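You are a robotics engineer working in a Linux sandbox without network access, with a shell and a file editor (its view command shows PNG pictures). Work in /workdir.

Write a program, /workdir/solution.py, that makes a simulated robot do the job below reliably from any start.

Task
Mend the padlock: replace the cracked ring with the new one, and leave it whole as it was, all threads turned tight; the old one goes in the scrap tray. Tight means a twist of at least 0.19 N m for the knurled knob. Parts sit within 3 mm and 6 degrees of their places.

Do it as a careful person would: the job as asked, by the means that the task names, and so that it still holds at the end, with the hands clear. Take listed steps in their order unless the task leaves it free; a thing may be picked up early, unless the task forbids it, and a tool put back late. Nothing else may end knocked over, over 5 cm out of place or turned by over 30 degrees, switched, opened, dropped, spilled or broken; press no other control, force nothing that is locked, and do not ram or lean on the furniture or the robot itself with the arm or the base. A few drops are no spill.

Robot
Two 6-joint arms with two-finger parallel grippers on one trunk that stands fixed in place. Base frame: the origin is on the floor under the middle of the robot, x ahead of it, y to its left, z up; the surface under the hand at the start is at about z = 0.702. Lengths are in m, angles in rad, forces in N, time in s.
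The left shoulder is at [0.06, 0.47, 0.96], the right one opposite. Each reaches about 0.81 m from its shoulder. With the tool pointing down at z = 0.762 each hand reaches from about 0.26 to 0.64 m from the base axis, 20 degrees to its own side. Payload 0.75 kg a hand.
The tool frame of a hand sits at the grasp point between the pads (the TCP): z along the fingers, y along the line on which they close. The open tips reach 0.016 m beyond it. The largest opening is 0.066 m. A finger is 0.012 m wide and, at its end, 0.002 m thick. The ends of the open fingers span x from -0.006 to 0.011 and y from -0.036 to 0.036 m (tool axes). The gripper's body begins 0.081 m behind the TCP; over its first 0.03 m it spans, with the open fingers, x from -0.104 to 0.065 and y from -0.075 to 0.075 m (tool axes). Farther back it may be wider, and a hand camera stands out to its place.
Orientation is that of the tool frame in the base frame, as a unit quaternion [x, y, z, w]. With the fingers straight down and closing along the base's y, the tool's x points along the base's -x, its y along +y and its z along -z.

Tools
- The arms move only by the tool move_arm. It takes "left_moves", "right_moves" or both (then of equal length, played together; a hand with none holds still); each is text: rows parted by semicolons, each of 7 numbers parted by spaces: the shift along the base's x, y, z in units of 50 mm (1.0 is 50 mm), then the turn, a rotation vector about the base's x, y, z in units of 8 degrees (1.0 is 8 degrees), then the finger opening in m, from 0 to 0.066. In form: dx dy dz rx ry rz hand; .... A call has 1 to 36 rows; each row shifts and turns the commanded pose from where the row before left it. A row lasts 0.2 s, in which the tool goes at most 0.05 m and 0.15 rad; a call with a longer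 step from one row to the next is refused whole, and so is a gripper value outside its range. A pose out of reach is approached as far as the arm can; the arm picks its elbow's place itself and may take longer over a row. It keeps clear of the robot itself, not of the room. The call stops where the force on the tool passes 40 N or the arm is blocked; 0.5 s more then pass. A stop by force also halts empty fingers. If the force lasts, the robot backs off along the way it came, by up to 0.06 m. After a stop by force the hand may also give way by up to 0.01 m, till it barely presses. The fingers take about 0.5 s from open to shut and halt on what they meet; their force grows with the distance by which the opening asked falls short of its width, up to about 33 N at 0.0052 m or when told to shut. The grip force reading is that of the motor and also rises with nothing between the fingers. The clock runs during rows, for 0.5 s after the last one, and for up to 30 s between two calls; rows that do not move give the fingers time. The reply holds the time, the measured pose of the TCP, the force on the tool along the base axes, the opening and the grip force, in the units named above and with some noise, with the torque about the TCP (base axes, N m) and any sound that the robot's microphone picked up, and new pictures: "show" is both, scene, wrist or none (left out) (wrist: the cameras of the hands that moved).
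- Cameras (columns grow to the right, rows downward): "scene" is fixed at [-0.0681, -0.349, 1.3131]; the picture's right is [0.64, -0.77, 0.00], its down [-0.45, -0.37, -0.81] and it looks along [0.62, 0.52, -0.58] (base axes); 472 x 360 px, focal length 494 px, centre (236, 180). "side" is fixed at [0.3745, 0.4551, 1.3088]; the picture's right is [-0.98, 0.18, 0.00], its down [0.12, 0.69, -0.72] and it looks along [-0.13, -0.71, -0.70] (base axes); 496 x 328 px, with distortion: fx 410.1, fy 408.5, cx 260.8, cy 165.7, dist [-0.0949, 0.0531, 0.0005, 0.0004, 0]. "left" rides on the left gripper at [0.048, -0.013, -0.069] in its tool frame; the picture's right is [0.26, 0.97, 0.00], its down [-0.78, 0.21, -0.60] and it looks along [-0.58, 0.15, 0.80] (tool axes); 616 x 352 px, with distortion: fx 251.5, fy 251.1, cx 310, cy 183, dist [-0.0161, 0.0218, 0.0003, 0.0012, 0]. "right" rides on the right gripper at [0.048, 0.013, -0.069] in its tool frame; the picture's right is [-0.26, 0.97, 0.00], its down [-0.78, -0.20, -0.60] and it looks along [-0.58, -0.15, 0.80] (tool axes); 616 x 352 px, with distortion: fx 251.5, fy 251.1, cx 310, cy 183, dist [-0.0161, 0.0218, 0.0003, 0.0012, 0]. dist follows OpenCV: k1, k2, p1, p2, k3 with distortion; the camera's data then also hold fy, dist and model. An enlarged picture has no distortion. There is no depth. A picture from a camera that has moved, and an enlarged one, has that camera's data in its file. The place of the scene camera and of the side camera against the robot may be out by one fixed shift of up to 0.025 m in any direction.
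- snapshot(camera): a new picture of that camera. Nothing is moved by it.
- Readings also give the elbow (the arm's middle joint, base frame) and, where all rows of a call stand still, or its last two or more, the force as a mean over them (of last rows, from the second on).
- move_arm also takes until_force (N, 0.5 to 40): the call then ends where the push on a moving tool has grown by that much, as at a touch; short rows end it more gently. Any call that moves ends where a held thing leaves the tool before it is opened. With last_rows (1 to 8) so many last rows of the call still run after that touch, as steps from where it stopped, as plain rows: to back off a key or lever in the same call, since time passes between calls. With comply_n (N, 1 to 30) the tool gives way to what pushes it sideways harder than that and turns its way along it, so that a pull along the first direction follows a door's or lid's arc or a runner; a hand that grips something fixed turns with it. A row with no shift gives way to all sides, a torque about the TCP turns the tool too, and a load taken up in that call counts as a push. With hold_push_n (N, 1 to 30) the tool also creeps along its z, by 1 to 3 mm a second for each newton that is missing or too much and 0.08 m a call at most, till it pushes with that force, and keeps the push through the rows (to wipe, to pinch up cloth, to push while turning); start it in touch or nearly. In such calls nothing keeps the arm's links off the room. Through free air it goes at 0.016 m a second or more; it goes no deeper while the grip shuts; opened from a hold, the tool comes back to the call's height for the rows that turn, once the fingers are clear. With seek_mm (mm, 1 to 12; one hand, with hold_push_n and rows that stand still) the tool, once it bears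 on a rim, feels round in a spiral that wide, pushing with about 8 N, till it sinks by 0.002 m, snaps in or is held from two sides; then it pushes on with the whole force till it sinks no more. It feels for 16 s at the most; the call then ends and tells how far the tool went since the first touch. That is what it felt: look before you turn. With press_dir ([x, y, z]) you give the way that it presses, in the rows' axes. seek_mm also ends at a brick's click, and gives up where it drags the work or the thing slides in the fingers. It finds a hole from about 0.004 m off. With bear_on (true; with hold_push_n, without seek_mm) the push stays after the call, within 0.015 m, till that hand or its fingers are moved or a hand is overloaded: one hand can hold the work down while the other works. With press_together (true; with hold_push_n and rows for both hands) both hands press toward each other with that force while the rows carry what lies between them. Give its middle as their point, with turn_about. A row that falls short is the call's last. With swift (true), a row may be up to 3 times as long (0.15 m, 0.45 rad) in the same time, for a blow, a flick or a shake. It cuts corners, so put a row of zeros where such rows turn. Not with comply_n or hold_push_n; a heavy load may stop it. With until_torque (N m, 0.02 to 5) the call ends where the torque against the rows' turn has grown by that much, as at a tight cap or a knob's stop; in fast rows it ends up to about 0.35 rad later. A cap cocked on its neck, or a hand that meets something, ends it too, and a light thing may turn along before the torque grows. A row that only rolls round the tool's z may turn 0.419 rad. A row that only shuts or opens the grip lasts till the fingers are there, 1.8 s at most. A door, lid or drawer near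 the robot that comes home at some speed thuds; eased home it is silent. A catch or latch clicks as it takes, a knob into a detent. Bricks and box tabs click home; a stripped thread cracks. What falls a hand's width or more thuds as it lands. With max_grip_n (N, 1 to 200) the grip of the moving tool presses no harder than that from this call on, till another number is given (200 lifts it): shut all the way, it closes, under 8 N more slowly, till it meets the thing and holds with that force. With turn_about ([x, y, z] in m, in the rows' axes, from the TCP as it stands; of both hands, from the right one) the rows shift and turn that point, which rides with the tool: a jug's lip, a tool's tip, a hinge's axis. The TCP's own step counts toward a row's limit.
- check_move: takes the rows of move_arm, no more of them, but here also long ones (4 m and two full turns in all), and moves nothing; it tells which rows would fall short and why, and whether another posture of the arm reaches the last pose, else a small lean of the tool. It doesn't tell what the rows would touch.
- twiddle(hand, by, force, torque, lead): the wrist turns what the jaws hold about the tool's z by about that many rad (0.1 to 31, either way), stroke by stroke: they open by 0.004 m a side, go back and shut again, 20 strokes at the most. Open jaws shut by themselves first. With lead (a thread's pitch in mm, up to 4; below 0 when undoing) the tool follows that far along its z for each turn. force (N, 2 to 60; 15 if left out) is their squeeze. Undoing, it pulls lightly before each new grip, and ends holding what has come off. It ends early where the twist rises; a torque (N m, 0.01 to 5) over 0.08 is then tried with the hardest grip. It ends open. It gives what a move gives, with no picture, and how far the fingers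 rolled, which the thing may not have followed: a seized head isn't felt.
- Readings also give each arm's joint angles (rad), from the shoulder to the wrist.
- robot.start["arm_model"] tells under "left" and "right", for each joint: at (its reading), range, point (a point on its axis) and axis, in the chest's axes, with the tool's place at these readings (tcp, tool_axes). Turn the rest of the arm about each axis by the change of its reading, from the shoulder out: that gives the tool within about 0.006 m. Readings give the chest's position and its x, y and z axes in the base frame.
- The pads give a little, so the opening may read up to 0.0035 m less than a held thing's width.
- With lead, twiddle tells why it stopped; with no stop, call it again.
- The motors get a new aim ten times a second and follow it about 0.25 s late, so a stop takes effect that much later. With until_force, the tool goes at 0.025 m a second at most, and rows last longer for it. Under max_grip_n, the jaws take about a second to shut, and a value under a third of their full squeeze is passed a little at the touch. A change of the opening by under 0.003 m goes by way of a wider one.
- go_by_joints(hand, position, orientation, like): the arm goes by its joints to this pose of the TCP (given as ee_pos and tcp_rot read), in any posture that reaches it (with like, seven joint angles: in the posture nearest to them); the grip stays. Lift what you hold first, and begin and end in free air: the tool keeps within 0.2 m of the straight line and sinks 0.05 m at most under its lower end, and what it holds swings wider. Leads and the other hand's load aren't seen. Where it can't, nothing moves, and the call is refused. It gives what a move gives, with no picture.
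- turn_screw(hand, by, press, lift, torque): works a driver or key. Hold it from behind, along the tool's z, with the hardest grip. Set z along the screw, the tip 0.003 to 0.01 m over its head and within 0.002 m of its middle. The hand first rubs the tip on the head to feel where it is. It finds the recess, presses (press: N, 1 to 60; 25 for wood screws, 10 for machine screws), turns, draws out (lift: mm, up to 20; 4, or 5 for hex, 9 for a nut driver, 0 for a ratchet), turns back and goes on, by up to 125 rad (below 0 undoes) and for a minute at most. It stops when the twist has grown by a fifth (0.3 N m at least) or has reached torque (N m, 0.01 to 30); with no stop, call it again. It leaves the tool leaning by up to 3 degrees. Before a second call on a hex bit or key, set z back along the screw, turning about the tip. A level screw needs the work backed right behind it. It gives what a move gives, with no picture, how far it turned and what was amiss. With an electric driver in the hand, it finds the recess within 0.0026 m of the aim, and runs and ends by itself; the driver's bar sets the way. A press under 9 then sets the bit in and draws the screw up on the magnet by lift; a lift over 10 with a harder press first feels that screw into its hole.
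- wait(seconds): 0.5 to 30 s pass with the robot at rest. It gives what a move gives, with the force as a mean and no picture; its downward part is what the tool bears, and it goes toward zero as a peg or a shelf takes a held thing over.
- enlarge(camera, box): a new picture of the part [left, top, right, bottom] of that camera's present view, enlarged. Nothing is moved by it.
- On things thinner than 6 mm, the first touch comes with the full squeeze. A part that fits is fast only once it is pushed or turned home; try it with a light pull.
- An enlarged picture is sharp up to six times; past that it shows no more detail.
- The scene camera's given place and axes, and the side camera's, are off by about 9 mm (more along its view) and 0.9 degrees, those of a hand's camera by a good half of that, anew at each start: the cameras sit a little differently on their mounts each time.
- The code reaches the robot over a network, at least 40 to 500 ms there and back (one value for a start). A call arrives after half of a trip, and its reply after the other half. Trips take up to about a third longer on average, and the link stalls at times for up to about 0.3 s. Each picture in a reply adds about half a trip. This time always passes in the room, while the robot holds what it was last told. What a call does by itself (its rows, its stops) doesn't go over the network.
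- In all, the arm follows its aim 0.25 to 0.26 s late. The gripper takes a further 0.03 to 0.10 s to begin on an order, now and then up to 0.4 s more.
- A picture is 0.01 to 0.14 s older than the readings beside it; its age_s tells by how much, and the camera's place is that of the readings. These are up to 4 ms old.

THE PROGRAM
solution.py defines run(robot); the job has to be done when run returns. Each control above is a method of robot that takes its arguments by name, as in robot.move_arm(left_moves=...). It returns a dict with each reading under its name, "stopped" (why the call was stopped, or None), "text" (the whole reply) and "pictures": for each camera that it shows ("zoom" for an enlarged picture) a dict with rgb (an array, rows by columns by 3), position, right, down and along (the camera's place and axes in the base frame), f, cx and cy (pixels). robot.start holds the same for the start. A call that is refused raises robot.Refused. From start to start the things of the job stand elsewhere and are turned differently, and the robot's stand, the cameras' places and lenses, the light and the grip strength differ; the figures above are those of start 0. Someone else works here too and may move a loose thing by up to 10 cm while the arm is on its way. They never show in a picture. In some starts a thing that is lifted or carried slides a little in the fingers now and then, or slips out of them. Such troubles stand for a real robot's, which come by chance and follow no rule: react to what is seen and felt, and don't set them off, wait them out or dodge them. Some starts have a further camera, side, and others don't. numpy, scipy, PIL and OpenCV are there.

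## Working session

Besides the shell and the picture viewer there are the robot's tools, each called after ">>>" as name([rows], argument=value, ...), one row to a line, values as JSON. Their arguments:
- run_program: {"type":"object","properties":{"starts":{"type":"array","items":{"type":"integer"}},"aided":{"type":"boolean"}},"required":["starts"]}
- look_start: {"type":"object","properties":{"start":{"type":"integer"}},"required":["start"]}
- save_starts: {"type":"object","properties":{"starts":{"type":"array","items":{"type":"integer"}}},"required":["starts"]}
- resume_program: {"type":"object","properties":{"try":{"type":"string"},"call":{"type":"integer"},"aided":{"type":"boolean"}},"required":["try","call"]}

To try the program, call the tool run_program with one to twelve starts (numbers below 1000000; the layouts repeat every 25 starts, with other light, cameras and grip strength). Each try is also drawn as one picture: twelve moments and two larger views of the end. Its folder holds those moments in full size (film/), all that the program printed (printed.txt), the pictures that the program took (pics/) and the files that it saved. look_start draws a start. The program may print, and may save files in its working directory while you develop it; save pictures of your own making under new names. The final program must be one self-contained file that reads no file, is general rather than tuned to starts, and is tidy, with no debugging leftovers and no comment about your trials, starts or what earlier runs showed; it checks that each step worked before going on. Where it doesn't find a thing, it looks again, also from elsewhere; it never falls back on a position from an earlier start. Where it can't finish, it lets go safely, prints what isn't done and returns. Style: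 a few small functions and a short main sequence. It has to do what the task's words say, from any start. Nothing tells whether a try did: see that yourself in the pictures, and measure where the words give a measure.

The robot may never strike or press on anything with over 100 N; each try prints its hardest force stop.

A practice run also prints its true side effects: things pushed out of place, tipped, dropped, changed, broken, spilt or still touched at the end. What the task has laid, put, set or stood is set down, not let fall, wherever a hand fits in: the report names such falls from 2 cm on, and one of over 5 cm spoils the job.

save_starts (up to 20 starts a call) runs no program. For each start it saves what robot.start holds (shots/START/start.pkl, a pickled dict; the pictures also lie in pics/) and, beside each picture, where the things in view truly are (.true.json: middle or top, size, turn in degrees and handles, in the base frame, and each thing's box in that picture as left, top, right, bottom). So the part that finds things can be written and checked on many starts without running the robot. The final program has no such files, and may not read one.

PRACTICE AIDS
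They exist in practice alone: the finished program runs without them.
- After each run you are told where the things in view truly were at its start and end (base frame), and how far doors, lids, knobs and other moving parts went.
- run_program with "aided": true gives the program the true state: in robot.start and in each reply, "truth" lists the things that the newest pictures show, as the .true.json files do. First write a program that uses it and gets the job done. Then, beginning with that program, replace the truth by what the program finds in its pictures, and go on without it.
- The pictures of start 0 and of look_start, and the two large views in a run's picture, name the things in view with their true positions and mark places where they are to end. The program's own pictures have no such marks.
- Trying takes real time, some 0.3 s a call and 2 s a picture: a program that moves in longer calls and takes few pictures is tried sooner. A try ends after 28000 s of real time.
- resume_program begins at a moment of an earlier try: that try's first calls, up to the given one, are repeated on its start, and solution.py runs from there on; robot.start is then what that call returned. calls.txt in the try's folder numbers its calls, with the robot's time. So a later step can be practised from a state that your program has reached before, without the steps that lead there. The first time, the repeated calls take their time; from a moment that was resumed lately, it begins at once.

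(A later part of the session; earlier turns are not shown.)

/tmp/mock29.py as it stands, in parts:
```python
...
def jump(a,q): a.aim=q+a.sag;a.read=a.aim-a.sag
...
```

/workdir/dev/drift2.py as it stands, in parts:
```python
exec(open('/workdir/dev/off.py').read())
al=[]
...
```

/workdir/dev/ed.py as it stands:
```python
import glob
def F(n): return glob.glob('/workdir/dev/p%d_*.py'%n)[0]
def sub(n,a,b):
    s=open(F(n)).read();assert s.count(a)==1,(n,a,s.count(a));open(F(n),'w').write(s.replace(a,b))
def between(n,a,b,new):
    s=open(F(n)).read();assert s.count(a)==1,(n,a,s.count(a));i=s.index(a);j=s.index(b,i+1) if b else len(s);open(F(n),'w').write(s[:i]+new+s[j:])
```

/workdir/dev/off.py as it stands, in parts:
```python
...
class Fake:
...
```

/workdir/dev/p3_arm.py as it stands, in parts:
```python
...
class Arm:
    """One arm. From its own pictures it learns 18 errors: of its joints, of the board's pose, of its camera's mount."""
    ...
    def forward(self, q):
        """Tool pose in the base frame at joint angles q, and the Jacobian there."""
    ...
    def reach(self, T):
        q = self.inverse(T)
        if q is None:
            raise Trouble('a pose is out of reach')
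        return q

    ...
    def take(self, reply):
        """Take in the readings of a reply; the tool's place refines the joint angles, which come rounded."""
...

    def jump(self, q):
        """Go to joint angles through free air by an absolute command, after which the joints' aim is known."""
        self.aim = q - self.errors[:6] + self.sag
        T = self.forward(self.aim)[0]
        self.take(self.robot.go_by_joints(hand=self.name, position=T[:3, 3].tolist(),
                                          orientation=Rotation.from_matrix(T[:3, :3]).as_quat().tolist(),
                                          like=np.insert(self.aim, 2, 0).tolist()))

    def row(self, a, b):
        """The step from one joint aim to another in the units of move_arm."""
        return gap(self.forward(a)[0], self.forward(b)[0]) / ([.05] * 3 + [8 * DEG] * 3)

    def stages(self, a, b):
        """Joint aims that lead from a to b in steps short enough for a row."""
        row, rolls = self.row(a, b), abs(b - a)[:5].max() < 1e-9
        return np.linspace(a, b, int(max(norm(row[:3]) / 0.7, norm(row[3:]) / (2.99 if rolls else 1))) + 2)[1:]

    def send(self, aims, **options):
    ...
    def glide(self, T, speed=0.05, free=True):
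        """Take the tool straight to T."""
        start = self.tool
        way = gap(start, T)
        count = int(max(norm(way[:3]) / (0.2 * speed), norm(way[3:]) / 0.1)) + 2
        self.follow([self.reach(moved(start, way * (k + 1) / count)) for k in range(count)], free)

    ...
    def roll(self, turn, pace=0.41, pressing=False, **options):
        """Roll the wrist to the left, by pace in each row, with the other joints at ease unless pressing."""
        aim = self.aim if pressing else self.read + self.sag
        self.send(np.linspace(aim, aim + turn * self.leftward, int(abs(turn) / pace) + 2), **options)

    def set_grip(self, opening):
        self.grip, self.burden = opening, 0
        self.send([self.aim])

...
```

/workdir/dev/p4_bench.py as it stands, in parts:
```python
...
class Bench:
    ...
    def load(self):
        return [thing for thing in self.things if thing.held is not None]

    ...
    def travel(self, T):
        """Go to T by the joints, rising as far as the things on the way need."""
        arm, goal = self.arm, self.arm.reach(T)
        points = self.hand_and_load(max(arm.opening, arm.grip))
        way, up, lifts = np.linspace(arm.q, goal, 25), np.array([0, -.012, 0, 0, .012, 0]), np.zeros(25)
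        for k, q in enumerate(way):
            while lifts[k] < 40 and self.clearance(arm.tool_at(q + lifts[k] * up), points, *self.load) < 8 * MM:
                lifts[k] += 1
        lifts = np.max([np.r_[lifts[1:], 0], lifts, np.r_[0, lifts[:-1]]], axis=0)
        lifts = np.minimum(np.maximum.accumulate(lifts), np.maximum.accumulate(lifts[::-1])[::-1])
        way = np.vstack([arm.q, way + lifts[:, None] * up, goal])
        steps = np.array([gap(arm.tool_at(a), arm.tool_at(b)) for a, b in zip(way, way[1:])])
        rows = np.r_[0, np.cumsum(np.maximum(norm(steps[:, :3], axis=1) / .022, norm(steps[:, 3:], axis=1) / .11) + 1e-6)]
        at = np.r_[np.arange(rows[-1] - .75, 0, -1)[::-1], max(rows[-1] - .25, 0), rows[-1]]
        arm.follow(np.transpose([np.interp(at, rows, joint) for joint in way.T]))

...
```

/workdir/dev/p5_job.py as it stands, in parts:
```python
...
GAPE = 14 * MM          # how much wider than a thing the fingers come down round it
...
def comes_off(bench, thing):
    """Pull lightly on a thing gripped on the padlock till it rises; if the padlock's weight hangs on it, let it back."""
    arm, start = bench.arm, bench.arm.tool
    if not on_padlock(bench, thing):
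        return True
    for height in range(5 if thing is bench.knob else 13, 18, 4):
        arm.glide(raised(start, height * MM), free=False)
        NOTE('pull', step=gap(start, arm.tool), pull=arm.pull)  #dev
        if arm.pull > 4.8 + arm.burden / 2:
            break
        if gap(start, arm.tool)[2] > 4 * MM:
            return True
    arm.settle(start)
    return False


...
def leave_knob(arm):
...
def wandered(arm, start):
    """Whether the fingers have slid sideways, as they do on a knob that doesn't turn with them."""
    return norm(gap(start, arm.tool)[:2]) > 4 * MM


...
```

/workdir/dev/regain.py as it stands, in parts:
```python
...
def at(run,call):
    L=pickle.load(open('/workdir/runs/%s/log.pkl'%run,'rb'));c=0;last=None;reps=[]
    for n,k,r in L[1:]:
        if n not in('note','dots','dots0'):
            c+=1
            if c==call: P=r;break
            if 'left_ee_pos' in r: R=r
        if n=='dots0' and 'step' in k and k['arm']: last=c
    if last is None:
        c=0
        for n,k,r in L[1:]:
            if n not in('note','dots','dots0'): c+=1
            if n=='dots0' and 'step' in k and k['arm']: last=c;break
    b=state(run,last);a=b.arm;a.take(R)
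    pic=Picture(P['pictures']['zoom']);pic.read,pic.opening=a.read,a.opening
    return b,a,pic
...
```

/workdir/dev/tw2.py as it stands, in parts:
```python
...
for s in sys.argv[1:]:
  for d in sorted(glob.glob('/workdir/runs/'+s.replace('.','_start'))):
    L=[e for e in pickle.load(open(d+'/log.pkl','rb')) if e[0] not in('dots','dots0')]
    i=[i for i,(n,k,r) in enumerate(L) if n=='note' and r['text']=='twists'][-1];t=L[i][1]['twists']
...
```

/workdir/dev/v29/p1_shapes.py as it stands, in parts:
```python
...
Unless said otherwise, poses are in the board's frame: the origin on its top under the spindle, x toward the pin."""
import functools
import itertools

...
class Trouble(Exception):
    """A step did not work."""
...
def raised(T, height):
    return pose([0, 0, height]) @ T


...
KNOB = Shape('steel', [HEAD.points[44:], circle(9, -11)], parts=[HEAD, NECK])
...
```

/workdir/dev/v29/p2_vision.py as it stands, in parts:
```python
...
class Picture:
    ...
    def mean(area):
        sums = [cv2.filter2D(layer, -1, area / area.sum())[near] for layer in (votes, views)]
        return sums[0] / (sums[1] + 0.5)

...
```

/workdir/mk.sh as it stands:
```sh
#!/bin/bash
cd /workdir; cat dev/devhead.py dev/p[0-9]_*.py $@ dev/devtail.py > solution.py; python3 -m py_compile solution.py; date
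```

```bash
cd /workdir && export OMP_NUM_THREADS=1 && cat > dev/lag.py <<'E'
exec(open('/workdir/dev/off.py').read())
np.set_printoptions(precision=0,suppress=True,linewidth=200)
d='/workdir/runs/'+sys.argv[1].replace('.','_start');lo,hi=map(int,sys.argv[2:4])
L=pickle.load(open(d+'/log.pkl','rb'))
A={n:Arm(Fake(L[0][2]),n) for n in('left','right')};c=0
f=lambda v:' '.join('%4d'%round(x*1000) for x in v)
for n,k,r in L[1:]:
    if n=='note' and r['text']=='follow' and lo<=c<=hi: print(c,'%.1f'%t,'rows',rows,'| moved',f(last[:5].clip(-.999,.999)),'| err',f(k['err'][:5]),'| sag',f(k['sag'][:5]),'| z %.1f'%(k['miss'][2]*1000),'elbow %.2f'%el)
    if n in('note','dots','dots0'): continue
    c+=1
    if 'left_ee_pos' in r:
        for a in A.values():
            if a.name+'_moves' in k or k.get('hand')==a.name: q=a.read;a.take(r);last=a.read-q;rows=k.get(a.name+'_moves','').count(';')+1;t=r['time'];el=a.read[2]
E
python3 dev/lag.py 035.170 215 243; python3 dev/lag.py 035.174 252 270;  python3 dev/lag.py 035.161 346 362
```

```text
217 409.6 rows 18 | moved -244  -38  227  167 -166 | err   -2   -5    6    3    0 | sag   -1  -29    0    1   -4 | z 1.1 elbow 1.13
220 412.1 rows 4 | moved    0   51  -14    1  -41 | err   -1   -4   13    5  -10 | sag   -1  -30    2    2   -7 | z -1.5 elbow 1.12
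221 413.6 rows 3 | moved   -1   14   10    2  -31 | err    0    5   -1    3    2 | sag   -1  -29    2    3   -6 | z -2.5 elbow 1.13
222 414.8 rows 2 | moved    0    5    2    7   -6 | err    0    0   -2   -5    7 | sag   -1  -28    0    3   -5 | z 0.4 elbow 1.13
224 418.9 rows 8 | moved    1  -68    0   -5   72 | err   -1   -6    7    3   -5 | sag   -1  -36   -2    3   -6 | z 1.2 elbow 1.13
227 431.0 rows 11 | moved   40   73 -133  -23   66 | err    1   -8   14    1   -5 | sag   -1  -37   -1    3   -7 | z 0.4 elbow 0.44
229 432.8 rows 2 | moved   -1   28  -25    6    9 | err    1  -10   25   -3  -13 | sag   -1  -39   -1    3  -10 | z -1.8 elbow 0.42
230 434.0 rows 2 | moved    0   14  -70    0   41 | err    0  -25   93   -1  -50 | sag   -1  -40   -1    3  -12 | z -12.8 elbow 0.35
231 435.4 rows 3 | moved    1  -48  143   -6  -97 | err    1  -13   28    0  -11 | sag   -1  -40   -1    3  -12 | z -0.4 elbow 0.49
232 436.6 rows 2 | moved    0    3  -42    0   33 | err    0   -3   42    2  -23 | sag   -1  -40   -1    3  -12 | z -10.6 elbow 0.45
233 438.1 rows 3 | moved    0   -2   45    0  -36 | err    0  -14   24    0   -7 | sag   -1  -40   -1    3  -12 | z 1.2 elbow 0.49
234 439.3 rows 2 | moved    0   -3  -29    0   26 | err    0    2   29    1  -17 | sag   -1  -40   -1    3  -12 | z -10.3 elbow 0.46
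235 440.5 rows 2 | moved    0   18  -14    0   10 | err    0   -3   14    1   -4 | sag   -1  -40   -1    3  -12 | z -2.3 elbow 0.45
236 441.7 rows 2 | moved    0    0  -36    0   26 | err    0    0   36    1  -18 | sag   -1  -40   -1    3  -12 | z -10.6 elbow 0.41
237 443.4 rows 3 | moved    0  -26   92    0  -70 | err    0   -5   11    0    1 | sag   -1  -40   -1    3  -12 | z -0.7 elbow 0.51
238 444.6 rows 2 | moved    0   -2   -1   -1    6 | err    0    2    1    2    5 | sag   -1  -39   -2    3  -11 | z -1.6 elbow 0.51
239 445.8 rows 2 | moved    0    0  -10    0    5 | err    0    0   10    1    1 | sag   -1  -39   -1    3  -10 | z -2.8 elbow 0.50
240 447.2 rows 2 | moved    0   18  -29    0   23 | err    0  -10   29    1  -17 | sag   -1  -40   -1    3  -12 | z -2.8 elbow 0.47
241 448.3 rows 2 | moved    0   18  -73    0   48 | err    0  -18   73    1  -41 | sag   -1  -40   -1    3  -12 | z -11.1 elbow 0.39
242 449.7 rows 3 | moved    1  -14   71    1  -58 | err    0  -25   52    0  -23 | sag   -1  -40   -1    3  -12 | z -1.0 elbow 0.47
243 450.9 rows 2 | moved    0    0  -33    0   26 | err    0    2   33   -1  -12 | sag   -1  -40   -1    3  -12 | z -10.9 elbow 0.43
253 411.9 rows 8 | moved    0  -77   -7   -2   80 | err    0   -3   11    2   -5 | sag   -6  -37   -2    2  -10 | z -1.4 elbow 1.45
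255 414.6 rows 8 | moved  204  132 -474   30  359 | err    3   -2   10   -3   -2 | sag   -6  -37   -1    2  -10 | z -2.0 elbow 0.98
257 416.0 rows 3 | moved    1   20    0   -4  -28 | err    3   -5   19   -4   -4 | sag   -5  -38   -1    1  -11 | z -2.7 elbow 0.98
258 417.0 rows 2 | moved    0    3   -1    5   10 | err    0    2    1    0    6 | sag   -5  -37   -2    1  -10 | z -1.2 elbow 0.98
259 418.0 rows 2 | moved    0    3  -21    0   19 | err    0   -3   21    0  -10 | sag   -5  -38   -1    1  -12 | z -4.4 elbow 0.95
260 419.0 rows 2 | moved    0   14  -15   -1   15 | err    0   -4   15    1   -4 | sag   -5  -39   -1    1  -12 | z -2.1 elbow 0.94
261 419.9 rows 2 | moved    1    2  -14    1   16 | err   -1   -2   14    0   -2 | sag   -5  -39   -1    1  -12 | z -2.8 elbow 0.93
262 420.9 rows 2 | moved   -1   15  -17   -1   15 | err    1   -6   17    0   -5 | sag   -5  -40   -1    1  -12 | z -1.5 elbow 0.91
263 421.9 rows 2 | moved    0    2  -23    0   21 | err    0   -2   23    2   -7 | sag   -5  -40   -1    1  -12 | z -5.6 elbow 0.89
264 422.9 rows 2 | moved    1   21  -23   -2   21 | err   -1   -8   23    3   -7 | sag   -5  -40   -1    1  -12 | z -2.2 elbow 0.86
265 423.9 rows 2 | moved    2  -52  100   -9 -112 | err    0  -13   33    4   -8 | sag   -5  -40   -1    1  -12 | z -2.2 elbow 0.96
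266 424.9 rows 2 | moved    0   -5    9    0   -9 | err    0   -9   24    3    0 | sag   -5  -40   -1    2  -12 | z -2.0 elbow 0.97
267 425.9 rows 2 | moved    0    0  -21    4   35 | err    0    0   21    0   -7 | sag   -5  -40   -1    2  -12 | z -6.0 elbow 0.95
268 426.9 rows 2 | moved    0   -1   10    0  -24 | err    0   -8   35   -1  -11 | sag   -5  -40   -1    2  -12 | z -5.8 elbow 0.96
269 427.9 rows 2 | moved    0   -2   12    0   -8 | err    0   -6   23   -1   -3 | sag   -5  -40   -1    2  -12 | z -3.2 elbow 0.97
270 428.9 rows 2 | moved    0    1  -11   -2   24 | err    0   -1   11    0    2 | sag   -5  -39   -1    2  -11 | z -2.5 elbow 0.96
348 558.0 rows 2 | moved    0   24  -31   -2   26 | err    0  -13   31   -2  -15 | sag   -1  -33    2    1  -12 | z -1.4 elbow 0.49
349 559.4 rows 4 | moved    0  -14  118    5 -126 | err   -3  -12   22    2   -4 | sag   -2  -33    2    2  -12 | z 0.8 elbow 0.60
350 560.4 rows 2 | moved    0    2  -17   -7   21 | err    0   -2   17    0   -8 | sag   -2  -33    2    1  -12 | z -4.0 elbow 0.59
351 561.4 rows 2 | moved    0   16  -21    0   14 | err    0  -11   21    1   -7 | sag   -2  -33    2    1  -12 | z 0.3 elbow 0.57
352 562.4 rows 2 | moved    0    4  -30    0   21 | err    0   -4   30    1  -12 | sag   -2  -33    2    1  -12 | z -6.2 elbow 0.54
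353 563.4 rows 2 | moved   -1   12   -6    0    4 | err    1   -2    6    0    7 | sag   -2  -32    2    1  -10 | z -0.6 elbow 0.53
354 564.4 rows 2 | moved    0    2  -13    0   10 | err    0   -2   13    1    2 | sag   -2  -32    2    1  -10 | z -2.6 elbow 0.52
355 565.5 rows 2 | moved    0   25  -34    2   25 | err    0  -19   34   -2  -14 | sag   -2  -33    2    1  -12 | z 1.3 elbow 0.48
356 566.5 rows 2 | moved    0    3  -26   -3   13 | err    0   -8   37    1  -12 | sag   -2  -33    2    1  -12 | z -6.1 elbow 0.46
357 567.5 rows 2 | moved    0    5  -14    0   12 | err    0   -6   33    2   -9 | sag   -2  -33    2    1  -12 | z -6.2 elbow 0.44
358 568.5 rows 2 | moved    0    2   13    1   -8 | err    0   -5   13    1    4 | sag   -2  -33    2    1  -11 | z -1.2 elbow 0.46
359 569.5 rows 2 | moved    0    0   -7    0    6 | err    0  -14   34    0  -11 | sag   -2  -33    2    1  -12 | z -2.0 elbow 0.45
360 570.5 rows 2 | moved    0    1  -10    0    9 | err    0  -15   38    0  -12 | sag   -2  -33    2    1  -12 | z -2.5 elbow 0.44
361 571.5 rows 2 | moved    0    0   -3    0   -2 | err    0   -5   34   -1   -9 | sag   -2  -33    2    1  -12 | z -6.9 elbow 0.44
362 572.5 rows 2 | moved    0    3  -24    0   11 | err    0   -6   54    0  -18 | sag   -2  -33    2    1  -12 | z -12.4 elbow 0.41
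```

```bash
cd /workdir && export OMP_NUM_THREADS=1 && cat > dev/lag2.py <<'E'
import pickle,glob,sys,numpy as np
for s in sys.argv[1:]:
  for d in sorted(glob.glob('/workdir/runs/'+s.replace('.','_start'))):
    L=pickle.load(open(d+'/log.pkl','rb'));c=0;out=[];n0=0
    for n,k,r in L[1:]:
        if n=='note' and r['text']=='follow':
            n0+=1
            if n0%5==0: out.append('%d'%round(k['sag'][4]*1000))
        if n=='note' and r['text']=='STEP' and k['thing']: 
            w='['+k['thing'].split()[0][:3]+']'
            if w not in out[-12:]: out.append(w)
        if n=='go_by_joints' and out[-1:]!=['J']: out.append('J')
    print(d[-12:],' '.join(out))
E
python3 dev/lag2.py '035.*' '032.12*'
```

```text
035_start150 J 2 [kno] -2 0 1 1 2 4 1 -3 [end] -4 -2 -2 [cra] -1 -5 [new] 1 -1 -1 1 -1 -1 -1 -1 [end] [kno] -2 -3 -2 -4 -3 0 J 1 [cra] 7 J
035_start151 J -1 [kno] 2 -6 J -4 3 -1 -1 -5 -7 [end] -2 1 J -1 -1 0 [cra] -2 -3 -3 [new] J 0 2 6 2 2 [end] J -2 1 2 [kno] 0 J -2 -2 0 3 J 0 J 0 3 10 5 [cra] J
035_start156 J 2 [kno] 1 3 8 1 -1 6 4 2 [end] 4 5 3 [cra] 2 2 [new] 3 0 0 1 1 1 [end] [kno] 2 -2 -6 -10 -8 -12 -12 -9 -11 -12 -12 [cra] -9 J
035_start158 J 1 J 0 [kno] J -1 3 0 6 6 -1 -3 [end] -1 1 3 [cra] 0 -5 [new] -2 1 4 2 2 2 [end] 1 -1 -1 [kno] -3 5 4 7 7 J -1 -4 -5 [cra] J
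035_start161 J 2 [kno] 0 -2 1 1 0 1 3 -1 -2 [end] 5 2 [cra] 2 3 2 [new] J 0 -4 -2 J 0 -3 -7 -7 [end] -7 -6 -6 -4 [kno] -7 -4 -9 -6 -10 -8 -11 -12 -12 -12 J -4 -2 [cra] J
035_start168 J 0 -5 -8 -5 J 1 [kno] J -4 -1 -1 -4 -6 -6 -5 -1 -3 [end] -1 2 1 [cra] 2 1 2 [new] J 2 -3 0 0 0 [end] J 3 J 3 -1 0 1 2 2 [kno] 1 -1 1 4 2 0 [cra] 4 J
035_start169 J -1 [kno] -6 -9 -7 -8 -11 -8 -4 [end] 0 0 -4 [cra] -1 -5 [new] -1 -2 -2 -2 -1 2 1 1 [end] [kno] -1 0 -3 -1 -4 -1 [cra] -1 J
035_start170 J 0 J 2 J [kno] 2 -5 -5 -2 -5 -10 -5 -1 [end] -6 -5 -5 [cra] -5 -5 [new] 0 0 -4 -4 -4 [end] -6 -12 -12 -12 -12 -12 -12 -12 J -2 -1 -1 -4 -1 0 [end] [kno] -1 0 0 J 4 7 J 0 -3 J -1 3 8 [cra] J
035_start171 J 4 J 0 J [kno] -2 -3 -7 -2 -2 -2 11 3 6 6 [end] 5 1 0 [cra] 3 1 -1 [new] 1 3 1 2 2 [end] 1 8 8 [kno] 5 4 2 1 6 J -3 2 4 [cra] J
035_start172 J 2 [kno] -2 4 10 9 5 -3 5 7 [end] 5 2 2 [cra] -1 -5 -3 [new] -2 0 0 3 -2 -3 [end] [kno] -3 8 7 9 8 5 6 7 [cra] J
035_start173 J -3 J 0 [kno] J -7 -6 -1 -5 -2 -6 1 [end] -1 2 1 [cra] 0 2 1 [new] J 0 2 1 1 [end] J 1 -1 -3 -3 [kno] 1 6 1 J -7 -4 -9 -8 -5 [cra] J
035_start174 J -3 -1 -3 [kno] -4 -8 -7 -8 -8 -6 -7 -11 [end] -12 -10 -10 [cra] -11 -11 -12 [new] -11 -7 -9 -12 -12 -12 [end] -11 -8 -12 -12 -12 J -5 -3 -3 [kno] -2 1 2 J 2 2 0 0 -1 [cra] J
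032_start127 J -2 [kno] -2 -4 -7 -7 -4 -7 -7 -4 [end] 0 -1 -1 [cra] 0 -2 -2 [new] -1 -5 -5 -5 [end] -2 -4 -4 [kno] -2 -1 -3 -2 0 -3 -3 -2 [cra] -6 J
032_start128 J 3 [kno] 2 0 -2 0 -1 2 8 [end] 8 5 [cra] 5 6 2 [new] 1 -3 -3 -3 -2 3 3 [end] [kno] J 3 4 0 -1 0 0 -2 J -2 1 [cra] 0 J
032_start129 J 3 [kno] -1 -4 -3 -5 0 -3 -3 [end] -8 J 0 6 4 3 [cra] 4 -1 [new] 1 1 -1 0 0 -4 -3 -3 -5 [end] -7 2 2 [kno] 1 J 3 4 7 8 11 7 8 8 6 [cra] J
```

```bash
cd /workdir && export OMP_NUM_THREADS=1 && cat > dev/lag3.py <<'E'
import pickle,glob,sys,numpy as np
X=[]
for s in sys.argv[1:]:
  for d in sorted(glob.glob('/workdir/runs/'+s.replace('.','_start'))):
    L=pickle.load(open(d+'/log.pkl','rb'));since=0;prev=0;first=True
    for n,k,r in L[1:]:
        if n=='move_arm':
            h='left' if 'left_moves' in k else 'right';since+=1;e=r[h+'_joint angles'][3];rows=k[h+'_moves'].count(';')+1
        if n=='go_by_joints': since=0
        if n=='note' and r['text']=='follow':
            if k['sag'][4]!=prev or abs(prev)>.0119:
                w=prev+k['err'][4];X.append((since,e,-2*w*.151*np.sin(e)/np.cos(e/2)*1000,rows))
            prev=k['sag'][4]
X=np.array(X)
for lo,hi in (0,2),(2,5),(5,10),(10,20),(20,40),(40,80),(80,160),(160,400):
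    m=(X[:,0]>lo)&(X[:,0]<=hi);x=X[m,2];print(lo,hi,m.sum(),'mean %.2f sd %.2f  p95 %.2f'%(x.mean(),x.std(),np.percentile(abs(x),95)))
x=X[:,2]
print([round(np.corrcoef(x[k:],x[:-k])[0,1],2) for k in (1,2,3,5,10,20,40)])
E
python3 dev/lag3.py '035.*' '032.*' '028.*' '027.*'
```

```text
0 2 252 mean -0.22 sd 1.29  p95 2.50
2 5 332 mean -0.06 sd 1.41  p95 2.75
5 10 393 mean 0.07 sd 1.61  p95 3.13
10 20 513 mean 0.10 sd 1.75  p95 3.37
20 40 721 mean 0.17 sd 1.81  p95 3.51
40 80 1163 mean 0.19 sd 1.86  p95 3.60
80 160 2105 mean 0.41 sd 2.31  p95 4.68
160 400 1072 mean -0.06 sd 2.63  p95 5.41
[np.float64(0.52), np.float64(0.45), np.float64(0.43), np.float64(0.38), np.float64(0.31), np.float64(0.22), np.float64(0.09)]
```

```bash
cd /workdir && export OMP_NUM_THREADS=1 && python3 - <<'E'
import pickle,glob,collections,numpy as np
C=collections.Counter();D=[]
for d in sorted(glob.glob('/workdir/runs/03[25]_start*')+glob.glob('/workdir/runs/02[789]_start*')):
    L=pickle.load(open(d+'/log.pkl','rb'));P=None
    for n,k,r in L[1:]:
        if n=='go_by_joints':
            C[str(r['stopped'])+str([l[:60] for l in r['text'].split('\n') if not l.startswith(('time','left','right','chest'))])]+=1
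            h=k['hand']
            if P is not None:
                dq=np.subtract(r[h+'_joint angles'],P[h+'_joint angles'])
                if abs(dq).max()<.15 and r[h+'_ee_pos'][2]<.95: D.append(np.r_[np.subtract(r[h+'_ee_pos'],P[h+'_ee_pos'])*1000,r['time']-P['time']])
        if 'left_ee_pos' in r: P=r
print(C);D=np.array(D);print(len(D));print(np.percentile(D,[0,5,50,95,100],axis=0).round(1))
E
```

```text
Counter({'None[]': 564})
140
[[-0.9 -3.7 -2.1  0.7]
 [-0.5 -1.4 -1.   0.8]
 [ 0.3  0.   0.5  1. ]
 [ 1.6  0.8  6.7  7.8]
 [ 2.4  2.2 10.1 11.1]]
```

```bash
cd /workdir && export OMP_NUM_THREADS=1 OPENBLAS_NUM_THREADS=1 && mkdir -p dev/v35 && cp dev/p[0-9]_*.py dev/v35/ && python3 - <<'E'
exec(open('/workdir/dev/ed.py').read())
between(3,"    def jump(","    def row(",'''    def jump(self, q):
        """Go to joint angles through free air by an absolute command, which rids the aim of the errors that rows add up."""
        aim = q - self.errors[:6] + self.sag
        T = self.forward(aim)[0]
        self.take(self.robot.go_by_joints(hand=self.name, position=T[:3, 3].tolist(),
                                          orientation=Rotation.from_matrix(T[:3, :3]).as_quat().tolist(),
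                                          like=np.insert(aim, 2, 0).tolist()))
        self.aim = self.read + self.sag if self.stopped else aim
        if self.stopped:
            raise Trouble(self.stopped)

    def renew_aim(self):
        """Jump on the spot, if the robot allows it here."""
        with contextlib.suppress(self.robot.Refused):
            self.jump(self.q)

''')
sub(1,"import functools\n","import contextlib\nimport functools\n")
sub(4,"        arm, goal = self.arm, self.arm.reach(T)\n","        arm, goal = self.arm, self.arm.reach(T)\n        arm.renew_aim()\n")
sub(5,"free=False)\n    arm.jump(arm.q)\n","free=False)\n    arm.renew_aim()\n")
E
grep -n -A9 "^def leave_knob" dev/p5_job.py; python3 - <<'E'
import pickle,glob,collections,numpy as np
for d in sorted(glob.glob('/workdir/runs/03[25]_start*')):
    L=[e for e in pickle.load(open(d+'/log.pkl','rb')) if 'left_ee_pos' in e[2]];P=None
    for i,(n,k,r) in enumerate(L):
        if n=='go_by_joints' and i>4 and 'torque' in str(L[i-4][2]['stopped']):
            h=k['hand'];print(d[-3:],'before',round(L[i-1][2][h+'_ee_pos'][2]-L[i-2][2][h+'_ee_pos'][2],4),'jump',np.round(np.subtract(r[h+'_ee_pos'],L[i-1][2][h+'_ee_pos'])*1000,1),L[i-2][2][h+'_joint angles'][3],L[i-1][2][h+'_joint angles'][3],r[h+'_joint angles'][3])
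E
```

```text
240:def leave_knob(arm):
241-    stopped, above = arm.stopped, raised(arm.tool, 0.03)
242-    arm.roll(0)
243-    arm.set_grip(KNOB.size[1] + GAPE)
244-    arm.glide(above)
245-    if stopped:
246-        arm.jump(arm.reach(above))
247-
248-
249-def wandered(arm, start):
128 before 0.0257 jump [ 0.  -0.8  0.3] 1.229 1.21 1.21
130 before 0.0277 jump [ 1.5 -1.5  2.2] 1.475 1.463 1.454
132 before 0.0266 jump [-0.9  0.7  0.7] 1.468 1.456 1.454
134 before 0.0254 jump [-0.3  0.7  0.7] 1.019 0.99 0.99
138 before 0.0275 jump [ 0.9 -1.2  1.3] 1.023 0.998 0.995
141 before 0.0253 jump [ 0.5 -0.8  0.5] 1.025 0.998 0.998
141 before 0.0243 jump [ 1.4 -0.9  2.4] 1.018 0.991 0.993
141 before 0.025 jump [-0.1  0.   1.7] 1.028 1.011 1.007
141 before 0.0256 jump [ 0.6 -1.1  1.4] 1.026 1.005 1.002
141 before 0.0273 jump [ 0.3 -0.7  0.1] 1.009 0.99 0.99
141 before 0.0255 jump [ 1.9 -1.4  0.8] 1.031 1.007 1.007
150 before 0.0265 jump [0.1 0.1 0.8] 0.963 0.935 0.935
151 before 0.0248 jump [ 0.3  0.1 -0.5] 0.475 0.443 0.461
158 before 0.0236 jump [0.6 1.  4.6] 0.623 0.59 0.572
170 before 0.0274 jump [ 0.3 -0.1  2.8] 0.634 0.59 0.581
170 before 0.0262 jump [ 1.8 -1.6  6.7] 0.654 0.625 0.613
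170 before 0.0226 jump [ 0.3 -0.2  0.2] 0.668 0.62 0.625
170 before 0.0275 jump [-0.8 -0.6 -0.6] 0.668 0.618 0.625
171 before 0.0223 jump [ 0.9 -1.   2.1] 0.564 0.532 0.531
173 before 0.0287 jump [1.1 1.7 8.3] 0.508 0.456 0.421
174 before 0.0266 jump [0.3 0.9 2. ] 1.18 1.159 1.152
```

```bash
cd /workdir && export OMP_NUM_THREADS=1 OPENBLAS_NUM_THREADS=1 && python3 - <<'E'
exec(open('/workdir/dev/ed.py').read())
between(5,"def leave_knob(","def wandered(",'''def leave_knob(arm):
    above = raised(arm.tool, 0.03)
    arm.roll(0)
    arm.set_grip(KNOB.size[1] + GAPE)
    arm.glide(above)
    arm.renew_aim()


''')
E
python3 dev/mock.py 8 | cut -c1-100; ./mk.sh
```

```text
8 rrrrrr 9.1s sim 411s s(-50,-130) p(19,0)/10 s(-60,-50)/5 p(0,0)/5 s(21,-96)/5 p(-66,133)/30 s(-60,
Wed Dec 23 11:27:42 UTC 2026
```

>>> run_program(starts=[175,176,181,183,186,193,195,196,197,198,199,191])

```text
start 175: the program ran to its end; ended at 1032 s after 453 calls; force stops 0; side effects: none; picture: runs/036_start175/film.png
truly, at the start (base frame, m): letter ring middle [0.425, -0.05, 0.73], turned -90.0 degrees; letter ring middle [0.425, -0.05, 0.742], turned -90.0 degrees; letter ring middle [0.425, -0.05, 0.754], turned -90.0 degrees; new ring middle [0.365, -0.038, 0.718], turned 169.0 degrees; end plate middle [0.444, -0.05, 0.777], turned -90.0 degrees; knurled knob middle [0.425, -0.05, 0.792], turned -90.0 degrees; cracked ring middle [0.425, -0.05, 0.766], turned -90.0 degrees; scrap top [0.408, 0.053, 0.716], turned -151.0 degrees; scrap tray middle [0.408, 0.053, 0.723], turned -151.0 degrees; padlock frame middle [0.444, -0.05, 0.751], turned -90.0 degrees; mending board middle [0.425, -0.05, 0.711], turned -90.0 degrees
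truly, at the end (base frame, m): letter ring middle [0.425, -0.05, 0.73], turned -90.0 degrees; letter ring middle [0.425, -0.05, 0.742], turned -90.0 degrees; letter ring middle [0.425, -0.05, 0.754], turned -90.0 degrees; new ring middle [0.425, -0.05, 0.766], turned -90.0 degrees; end plate middle [0.401, -0.155, 0.716], turned -144.0 degrees; knurled knob middle [0.426, -0.131, 0.723], turned 33.0 degrees; cracked ring middle [0.409, 0.055, 0.722], turned -135.0 degrees; scrap top [0.409, 0.054, 0.716], turned -151.0 degrees; spanner middle [0.34, 0.65, 0.706], turned -10.0 degrees; steel tray middle [0.61, 0.425, 0.716], turned -88.0 degrees
Trouble: stopped in row 7 (right hand): the held thing left the tool; the commanded pose is now the measured one
Trouble: the end plate cannot be reached
Trouble: the end plate cannot be reached
Trouble: the end plate cannot be reached
Trouble: the end plate cannot be reached
Trouble: the end plate cannot be reached
Trouble: the end plate cannot be reached
Trouble: the end plate cannot be reached
Trouble: the end plate cannot be reached
Trouble: the end plate cannot be reached
Trouble: the end plate cannot be reached
Trouble: the end plate cannot be reached
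Trouble: the end plate cannot be reached
Not done: put the end plate back, screw the knob tight, see that the cracked ring is still in the tray

start 176: the program ran to its end; ended at 727 s after 484 calls; force stops 0; side effects: none; picture: runs/036_start176/film.png
truly, at the start (base frame, m): letter ring middle [0.425, 0.0, 0.73], turned -90.0 degrees; letter ring middle [0.425, 0.0, 0.742], turned -90.0 degrees; letter ring middle [0.425, 0.0, 0.754], turned -90.0 degrees; new ring middle [0.36, -0.062, 0.718], turned 83.0 degrees; end plate middle [0.444, 0.0, 0.777], turned -90.0 degrees; knurled knob middle [0.425, 0.0, 0.792], turned -90.0 degrees; cracked ring middle [0.425, 0.0, 0.766], turned -90.0 degrees; scrap top [0.32, 0.063, 0.713], turned 97.0 degrees; scrap tray middle [0.318, 0.063, 0.72], turned 97.0 degrees; padlock frame middle [0.444, 0.0, 0.751], turned -90.0 degrees; mending board middle [0.425, 0.0, 0.711], turned -90.0 degrees
truly, at the end (base frame, m): letter ring middle [0.423, 0.002, 0.73], turned -91.0 degrees; letter ring middle [0.423, 0.002, 0.742], turned -91.0 degrees; letter ring middle [0.423, 0.002, 0.754], turned -91.0 degrees; new ring middle [0.423, 0.002, 0.766], turned -91.0 degrees; end plate middle [0.442, 0.001, 0.777], turned -92.0 degrees; knurled knob middle [0.423, 0.002, 0.792], turned -150.0 degrees; cracked ring middle [0.314, 0.064, 0.718], turned 32.0 degrees; scrap top [0.318, 0.063, 0.713], turned 95.0 degrees; spanner middle [0.34, 0.7, 0.706], turned -10.0 degrees
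The padlock is mended.

start 181: the program ran to its end; ended at 584 s after 418 calls; force stops 0; side effects: none; picture: runs/036_start181/film.png
truly, at the start (base frame, m): letter ring middle [0.525, 0.1, 0.73], turned -90.0 degrees; letter ring middle [0.525, 0.1, 0.742], turned -90.0 degrees; letter ring middle [0.525, 0.1, 0.754], turned -90.0 degrees; new ring middle [0.427, 0.326, 0.708], turned -7.0 degrees; end plate middle [0.544, 0.1, 0.777], turned -90.0 degrees; knurled knob middle [0.525, 0.1, 0.792], turned -90.0 degrees; cracked ring middle [0.525, 0.1, 0.766], turned -90.0 degrees; scrap top [0.47, 0.18, 0.716], turned 90.0 degrees; scrap tray middle [0.47, 0.18, 0.723], turned 90.0 degrees; padlock frame middle [0.544, 0.1, 0.751], turned -90.0 degrees; mending board middle [0.525, 0.1, 0.711], turned -90.0 degrees
truly, at the end (base frame, m): letter ring middle [0.523, 0.102, 0.73], turned -92.0 degrees; letter ring middle [0.523, 0.102, 0.742], turned -92.0 degrees; letter ring middle [0.523, 0.102, 0.754], turned -92.0 degrees; new ring middle [0.523, 0.102, 0.766], turned -94.0 degrees; end plate middle [0.541, 0.101, 0.777], turned -92.0 degrees; knurled knob middle [0.523, 0.102, 0.792], turned 150.0 degrees; cracked ring middle [0.468, 0.182, 0.722], turned -90.0 degrees; scrap top [0.468, 0.182, 0.716], turned 90.0 degrees; scrap tray middle [0.468, 0.182, 0.723], turned 90.0 degrees
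The padlock is mended.

start 183: the program ran to its end; ended at 739 s after 480 calls; force stops 0; side effects: none; picture: runs/036_start183/film.png
truly, at the start (base frame, m): letter ring middle [0.475, -0.05, 0.73], turned -90.0 degrees; letter ring middle [0.475, -0.05, 0.742], turned -90.0 degrees; letter ring middle [0.475, -0.05, 0.754], turned -90.0 degrees; new ring middle [0.409, 0.083, 0.718], turned 92.0 degrees; end plate middle [0.494, -0.05, 0.777], turned -90.0 degrees; knurled knob middle [0.475, -0.05, 0.792], turned -90.0 degrees; cracked ring middle [0.475, -0.05, 0.766], turned -90.0 degrees; scrap top [0.496, -0.147, 0.716], turned -54.0 degrees; scrap tray middle [0.496, -0.147, 0.723], turned -54.0 degrees; padlock frame middle [0.494, -0.05, 0.751], turned -90.0 degrees; mending board middle [0.475, -0.05, 0.711], turned -90.0 degrees
truly, at the end (base frame, m): letter ring middle [0.473, -0.051, 0.73], turned -91.0 degrees; letter ring middle [0.473, -0.051, 0.742], turned -91.0 degrees; letter ring middle [0.473, -0.051, 0.754], turned -91.0 degrees; new ring middle [0.473, -0.051, 0.766], turned -91.0 degrees; end plate middle [0.492, -0.052, 0.777], turned -92.0 degrees; knurled knob middle [0.473, -0.051, 0.792], turned 115.0 degrees; cracked ring middle [0.496, -0.148, 0.722], turned -84.0 degrees; scrap top [0.494, -0.148, 0.716], turned -54.0 degrees; spanner middle [0.39, 0.65, 0.706], turned -10.0 degrees
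The padlock is mended.

start 186: the program ran to its end; ended at 985 s after 552 calls; force stops 0; side effects: none; picture: runs/036_start186/film.png
truly, at the start (base frame, m): letter ring middle [0.475, 0.05, 0.73], turned -90.0 degrees; letter ring middle [0.475, 0.05, 0.742], turned -90.0 degrees; letter ring middle [0.475, 0.05, 0.754], turned -90.0 degrees; new ring middle [0.574, 0.009, 0.713], turned 26.0 degrees; end plate middle [0.494, 0.05, 0.777], turned -90.0 degrees; knurled knob middle [0.475, 0.05, 0.792], turned -90.0 degrees; cracked ring middle [0.475, 0.05, 0.766], turned -90.0 degrees; scrap top [0.466, 0.183, 0.716], turned -167.0 degrees; scrap tray middle [0.466, 0.183, 0.723], turned -167.0 degrees; padlock frame middle [0.494, 0.05, 0.751], turned -90.0 degrees; mending board middle [0.475, 0.05, 0.711], turned -90.0 degrees
truly, at the end (base frame, m): letter ring middle [0.47, 0.054, 0.73], turned -93.0 degrees; letter ring middle [0.47, 0.054, 0.742], turned -93.0 degrees; letter ring middle [0.47, 0.054, 0.754], turned -93.0 degrees; new ring middle [0.47, 0.054, 0.766], turned -93.0 degrees; end plate middle [0.489, 0.053, 0.777], turned -93.0 degrees; knurled knob middle [0.47, 0.055, 0.792], turned 129.0 degrees; cracked ring middle [0.465, 0.186, 0.722], turned 32.0 degrees; scrap top [0.464, 0.187, 0.716], turned -169.0 degrees; scrap tray middle [0.464, 0.187, 0.723], turned -169.0 degrees
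Trouble: the new ring cannot be reached
Trouble: the new ring cannot be reached
Trouble: the new ring cannot be reached
Trouble: the new ring cannot be reached
The padlock is mended.

start 193: the program ran to its end; ended at 941 s after 572 calls; force stops 0; side effects: none; picture: runs/036_start193/film.png
truly, at the start (base frame, m): letter ring middle [0.475, -0.05, 0.73], turned -90.0 degrees; letter ring middle [0.475, -0.05, 0.742], turned -90.0 degrees; letter ring middle [0.475, -0.05, 0.754], turned -90.0 degrees; new ring middle [0.487, 0.074, 0.718], turned 23.0 degrees; end plate middle [0.494, -0.05, 0.777], turned -90.0 degrees; knurled knob middle [0.475, -0.05, 0.792], turned -90.0 degrees; cracked ring middle [0.475, -0.05, 0.766], turned -90.0 degrees; scrap top [0.475, -0.165, 0.716], turned -90.0 degrees; scrap tray middle [0.475, -0.165, 0.723], turned -90.0 degrees; padlock frame middle [0.494, -0.05, 0.751], turned -90.0 degrees; mending board middle [0.475, -0.05, 0.711], turned -90.0 degrees
truly, at the end (base frame, m): letter ring middle [0.473, -0.053, 0.73], turned -92.0 degrees; letter ring middle [0.473, -0.053, 0.742], turned -92.0 degrees; letter ring middle [0.473, -0.053, 0.754], turned -91.0 degrees; new ring middle [0.473, -0.053, 0.766], turned -92.0 degrees; end plate middle [0.492, -0.053, 0.777], turned -92.0 degrees; knurled knob middle [0.472, -0.052, 0.792], turned 121.0 degrees; cracked ring middle [0.475, -0.167, 0.722], turned -93.0 degrees; scrap top [0.473, -0.168, 0.716], turned -90.0 degrees; spanner middle [0.39, 0.65, 0.706], turned -10.0 degrees; scrap tray middle [0.473, -0.168, 0.723], turned -90.0 degrees
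The padlock is mended.

start 195: the program ran to its end; ended at 611 s after 448 calls; force stops 0; side effects: none; picture: runs/036_start195/film.png
truly, at the start (base frame, m): letter ring middle [0.475, 0.05, 0.73], turned -90.0 degrees; letter ring middle [0.475, 0.05, 0.742], turned -90.0 degrees; letter ring middle [0.475, 0.05, 0.754], turned -90.0 degrees; new ring middle [0.482, 0.226, 0.715], turned -139.0 degrees; end plate middle [0.494, 0.05, 0.777], turned -90.0 degrees; knurled knob middle [0.475, 0.05, 0.792], turned -90.0 degrees; cracked ring middle [0.475, 0.05, 0.766], turned -90.0 degrees; scrap top [0.475, -0.065, 0.716], turned -90.0 degrees; padlock frame middle [0.494, 0.05, 0.751], turned -90.0 degrees; mending board middle [0.475, 0.05, 0.711], turned -90.0 degrees; scrap tray middle [0.475, -0.065, 0.723], turned -90.0 degrees; thin screwdriver middle [0.827, 0.12, 0.949], turned 70.0 degrees; steel tray middle [0.66, 0.525, 0.716], turned -88.0 degrees; striped rag middle [0.87, 0.17, 0.956], its own corners [[0.837, 0.352, 0.942], [0.798, 0.044, 0.942], [0.966, 0.057, 0.942], [0.984, 0.244, 0.942]], 60% lying open
truly, at the end (base frame, m): letter ring middle [0.472, 0.052, 0.73], turned -91.0 degrees; letter ring middle [0.472, 0.052, 0.742], turned -91.0 degrees; letter ring middle [0.472, 0.052, 0.754], turned -91.0 degrees; new ring middle [0.472, 0.052, 0.766], turned -91.0 degrees; end plate middle [0.491, 0.052, 0.777], turned -92.0 degrees; knurled knob middle [0.472, 0.053, 0.792], turned -150.0 degrees; cracked ring middle [0.471, -0.063, 0.722], turned -46.0 degrees; scrap top [0.474, -0.064, 0.716], turned -90.0 degrees
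Trouble: the fingers did not meet the knob squarely
The padlock is mended.

start 196: the program ran to its end; ended at 787 s after 476 calls; force stops 0; side effects: none; picture: runs/036_start196/film.png
truly, at the start (base frame, m): letter ring middle [0.475, 0.05, 0.73], turned -90.0 degrees; letter ring middle [0.475, 0.05, 0.742], turned -90.0 degrees; letter ring middle [0.475, 0.05, 0.754], turned -90.0 degrees; new ring middle [0.383, 0.112, 0.715], turned -57.0 degrees; end plate middle [0.494, 0.05, 0.777], turned -90.0 degrees; knurled knob middle [0.475, 0.05, 0.792], turned -90.0 degrees; cracked ring middle [0.475, 0.05, 0.766], turned -90.0 degrees; scrap top [0.475, -0.065, 0.716], turned -90.0 degrees; padlock frame middle [0.494, 0.05, 0.751], turned -90.0 degrees; mending board middle [0.475, 0.05, 0.711], turned -90.0 degrees; scrap tray middle [0.475, -0.065, 0.723], turned -90.0 degrees
truly, at the end (base frame, m): letter ring middle [0.469, 0.055, 0.73], turned -92.0 degrees; letter ring middle [0.47, 0.055, 0.742], turned -92.0 degrees; letter ring middle [0.47, 0.056, 0.754], turned -91.0 degrees; new ring middle [0.47, 0.055, 0.766], turned -91.0 degrees; end plate middle [0.489, 0.055, 0.777], turned -93.0 degrees; knurled knob middle [0.47, 0.055, 0.792], turned 125.0 degrees; cracked ring middle [0.469, -0.06, 0.722], turned -60.0 degrees; scrap top [0.471, -0.062, 0.716], turned -90.0 degrees
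Trouble: stopped in row 7 (left hand): the held thing left the tool; the commanded pose is now the measured one
The padlock is mended.

start 197: the program ran to its end; ended at 720 s after 471 calls; force stops 0; side effects: none; picture: runs/036_start197/film.png
truly, at the start (base frame, m): letter ring middle [0.425, 0.0, 0.73], turned -90.0 degrees; letter ring middle [0.425, 0.0, 0.742], turned -90.0 degrees; letter ring middle [0.425, 0.0, 0.754], turned -90.0 degrees; new ring middle [0.473, 0.112, 0.718], turned -63.0 degrees; end plate middle [0.444, 0.0, 0.777], turned -90.0 degrees; knurled knob middle [0.425, 0.0, 0.792], turned -90.0 degrees; cracked ring middle [0.425, 0.0, 0.766], turned -90.0 degrees; scrap top [0.324, 0.024, 0.714], turned -62.0 degrees; scrap tray middle [0.323, 0.024, 0.721], turned -62.0 degrees; padlock frame middle [0.444, 0.0, 0.751], turned -90.0 degrees; mending board middle [0.425, 0.0, 0.711], turned -90.0 degrees
truly, at the end (base frame, m): letter ring middle [0.425, 0.001, 0.73], turned -91.0 degrees; letter ring middle [0.425, 0.001, 0.742], turned -91.0 degrees; letter ring middle [0.425, 0.001, 0.754], turned -91.0 degrees; new ring middle [0.425, 0.001, 0.766], turned -91.0 degrees; end plate middle [0.443, 0.0, 0.777], turned -92.0 degrees; knurled knob middle [0.424, 0.001, 0.792], turned -136.0 degrees; cracked ring middle [0.322, 0.023, 0.72], turned -51.0 degrees; scrap top [0.322, 0.024, 0.713], turned -63.0 degrees; spanner middle [0.34, 0.7, 0.706], turned -10.0 degrees; steel tray middle [0.61, 0.475, 0.716], turned -88.0 degrees
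The padlock is mended.

start 198: the program ran to its end; ended at 644 s after 470 calls; force stops 0; side effects: none; picture: runs/036_start198/film.png
truly, at the start (base frame, m): letter ring middle [0.425, 0.0, 0.73], turned -90.0 degrees; letter ring middle [0.425, 0.0, 0.742], turned -90.0 degrees; letter ring middle [0.425, 0.0, 0.754], turned -90.0 degrees; new ring middle [0.523, 0.05, 0.713], turned -119.0 degrees; end plate middle [0.444, 0.0, 0.777], turned -90.0 degrees; knurled knob middle [0.425, 0.0, 0.792], turned -90.0 degrees; cracked ring middle [0.425, 0.0, 0.766], turned -90.0 degrees; scrap top [0.365, 0.133, 0.716], turned -2.0 degrees; scrap tray middle [0.365, 0.133, 0.723], turned -2.0 degrees; padlock frame middle [0.444, 0.0, 0.751], turned -90.0 degrees; mending board middle [0.425, 0.0, 0.711], turned -90.0 degrees
truly, at the end (base frame, m): letter ring middle [0.421, -0.001, 0.73], turned -92.0 degrees; letter ring middle [0.421, -0.001, 0.742], turned -92.0 degrees; letter ring middle [0.421, -0.001, 0.754], turned -92.0 degrees; new ring middle [0.421, -0.001, 0.766], turned -92.0 degrees; end plate middle [0.441, -0.002, 0.777], turned -93.0 degrees; knurled knob middle [0.421, -0.002, 0.792], turned 93.0 degrees; cracked ring middle [0.362, 0.13, 0.722], turned -79.0 degrees; scrap top [0.364, 0.132, 0.716], turned -3.0 degrees; scrap tray middle [0.364, 0.132, 0.723], turned -3.0 degrees; steel tray middle [0.61, 0.475, 0.716], turned -88.0 degrees
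The padlock is mended.

start 199: the program ran to its end; ended at 662 s after 408 calls; force stops 0; side effects: none; picture: runs/036_start199/film.png
truly, at the start (base frame, m): letter ring middle [0.475, 0.15, 0.73], turned -90.0 degrees; letter ring middle [0.475, 0.15, 0.742], turned -90.0 degrees; letter ring middle [0.475, 0.15, 0.754], turned -90.0 degrees; new ring middle [0.345, 0.231, 0.708], turned 170.0 degrees; end plate middle [0.494, 0.15, 0.777], turned -90.0 degrees; knurled knob middle [0.475, 0.15, 0.792], turned -90.0 degrees; cracked ring middle [0.475, 0.15, 0.766], turned -90.0 degrees; scrap top [0.53, 0.065, 0.716], turned -180.0 degrees; padlock frame middle [0.494, 0.15, 0.751], turned -90.0 degrees; mending board middle [0.475, 0.15, 0.711], turned -90.0 degrees; scrap tray middle [0.53, 0.065, 0.723], turned -180.0 degrees
truly, at the end (base frame, m): letter ring middle [0.472, 0.152, 0.73], turned -92.0 degrees; letter ring middle [0.472, 0.152, 0.742], turned -92.0 degrees; letter ring middle [0.472, 0.152, 0.754], turned -92.0 degrees; new ring middle [0.472, 0.152, 0.766], turned -92.0 degrees; end plate middle [0.491, 0.152, 0.777], turned -92.0 degrees; knurled knob middle [0.472, 0.152, 0.792], turned 122.0 degrees; cracked ring middle [0.528, 0.066, 0.722], turned -103.0 degrees; scrap top [0.527, 0.066, 0.716], turned -180.0 degrees; padlock frame middle [0.491, 0.152, 0.751], turned -92.0 degrees
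The padlock is mended.

start 191: the program ran to its end; ended at 627 s after 406 calls; force stops 0; side effects: none; picture: runs/036_start191/film.png
truly, at the start (base frame, m): letter ring middle [0.475, 0.1, 0.73], turned -90.0 degrees; letter ring middle [0.475, 0.1, 0.742], turned -90.0 degrees; letter ring middle [0.475, 0.1, 0.754], turned -90.0 degrees; new ring middle [0.43, 0.213, 0.718], turned 30.0 degrees; end plate middle [0.494, 0.1, 0.777], turned -90.0 degrees; knurled knob middle [0.475, 0.1, 0.792], turned -90.0 degrees; cracked ring middle [0.475, 0.1, 0.766], turned -90.0 degrees; scrap top [0.384, 0.076, 0.715], turned 110.0 degrees; padlock frame middle [0.494, 0.1, 0.751], turned -90.0 degrees; scrap tray middle [0.383, 0.076, 0.722], turned 110.0 degrees; mending board middle [0.475, 0.1, 0.711], turned -90.0 degrees
truly, at the end (base frame, m): letter ring middle [0.47, 0.104, 0.73], turned -91.0 degrees; letter ring middle [0.47, 0.104, 0.742], turned -91.0 degrees; letter ring middle [0.47, 0.104, 0.754], turned -91.0 degrees; new ring middle [0.47, 0.104, 0.766], turned -91.0 degrees; end plate middle [0.489, 0.103, 0.777], turned -92.0 degrees; knurled knob middle [0.47, 0.104, 0.792], turned 105.0 degrees; cracked ring middle [0.376, 0.079, 0.72], turned -70.0 degrees; scrap top [0.378, 0.079, 0.715], turned 109.0 degrees
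The padlock is mended.
```

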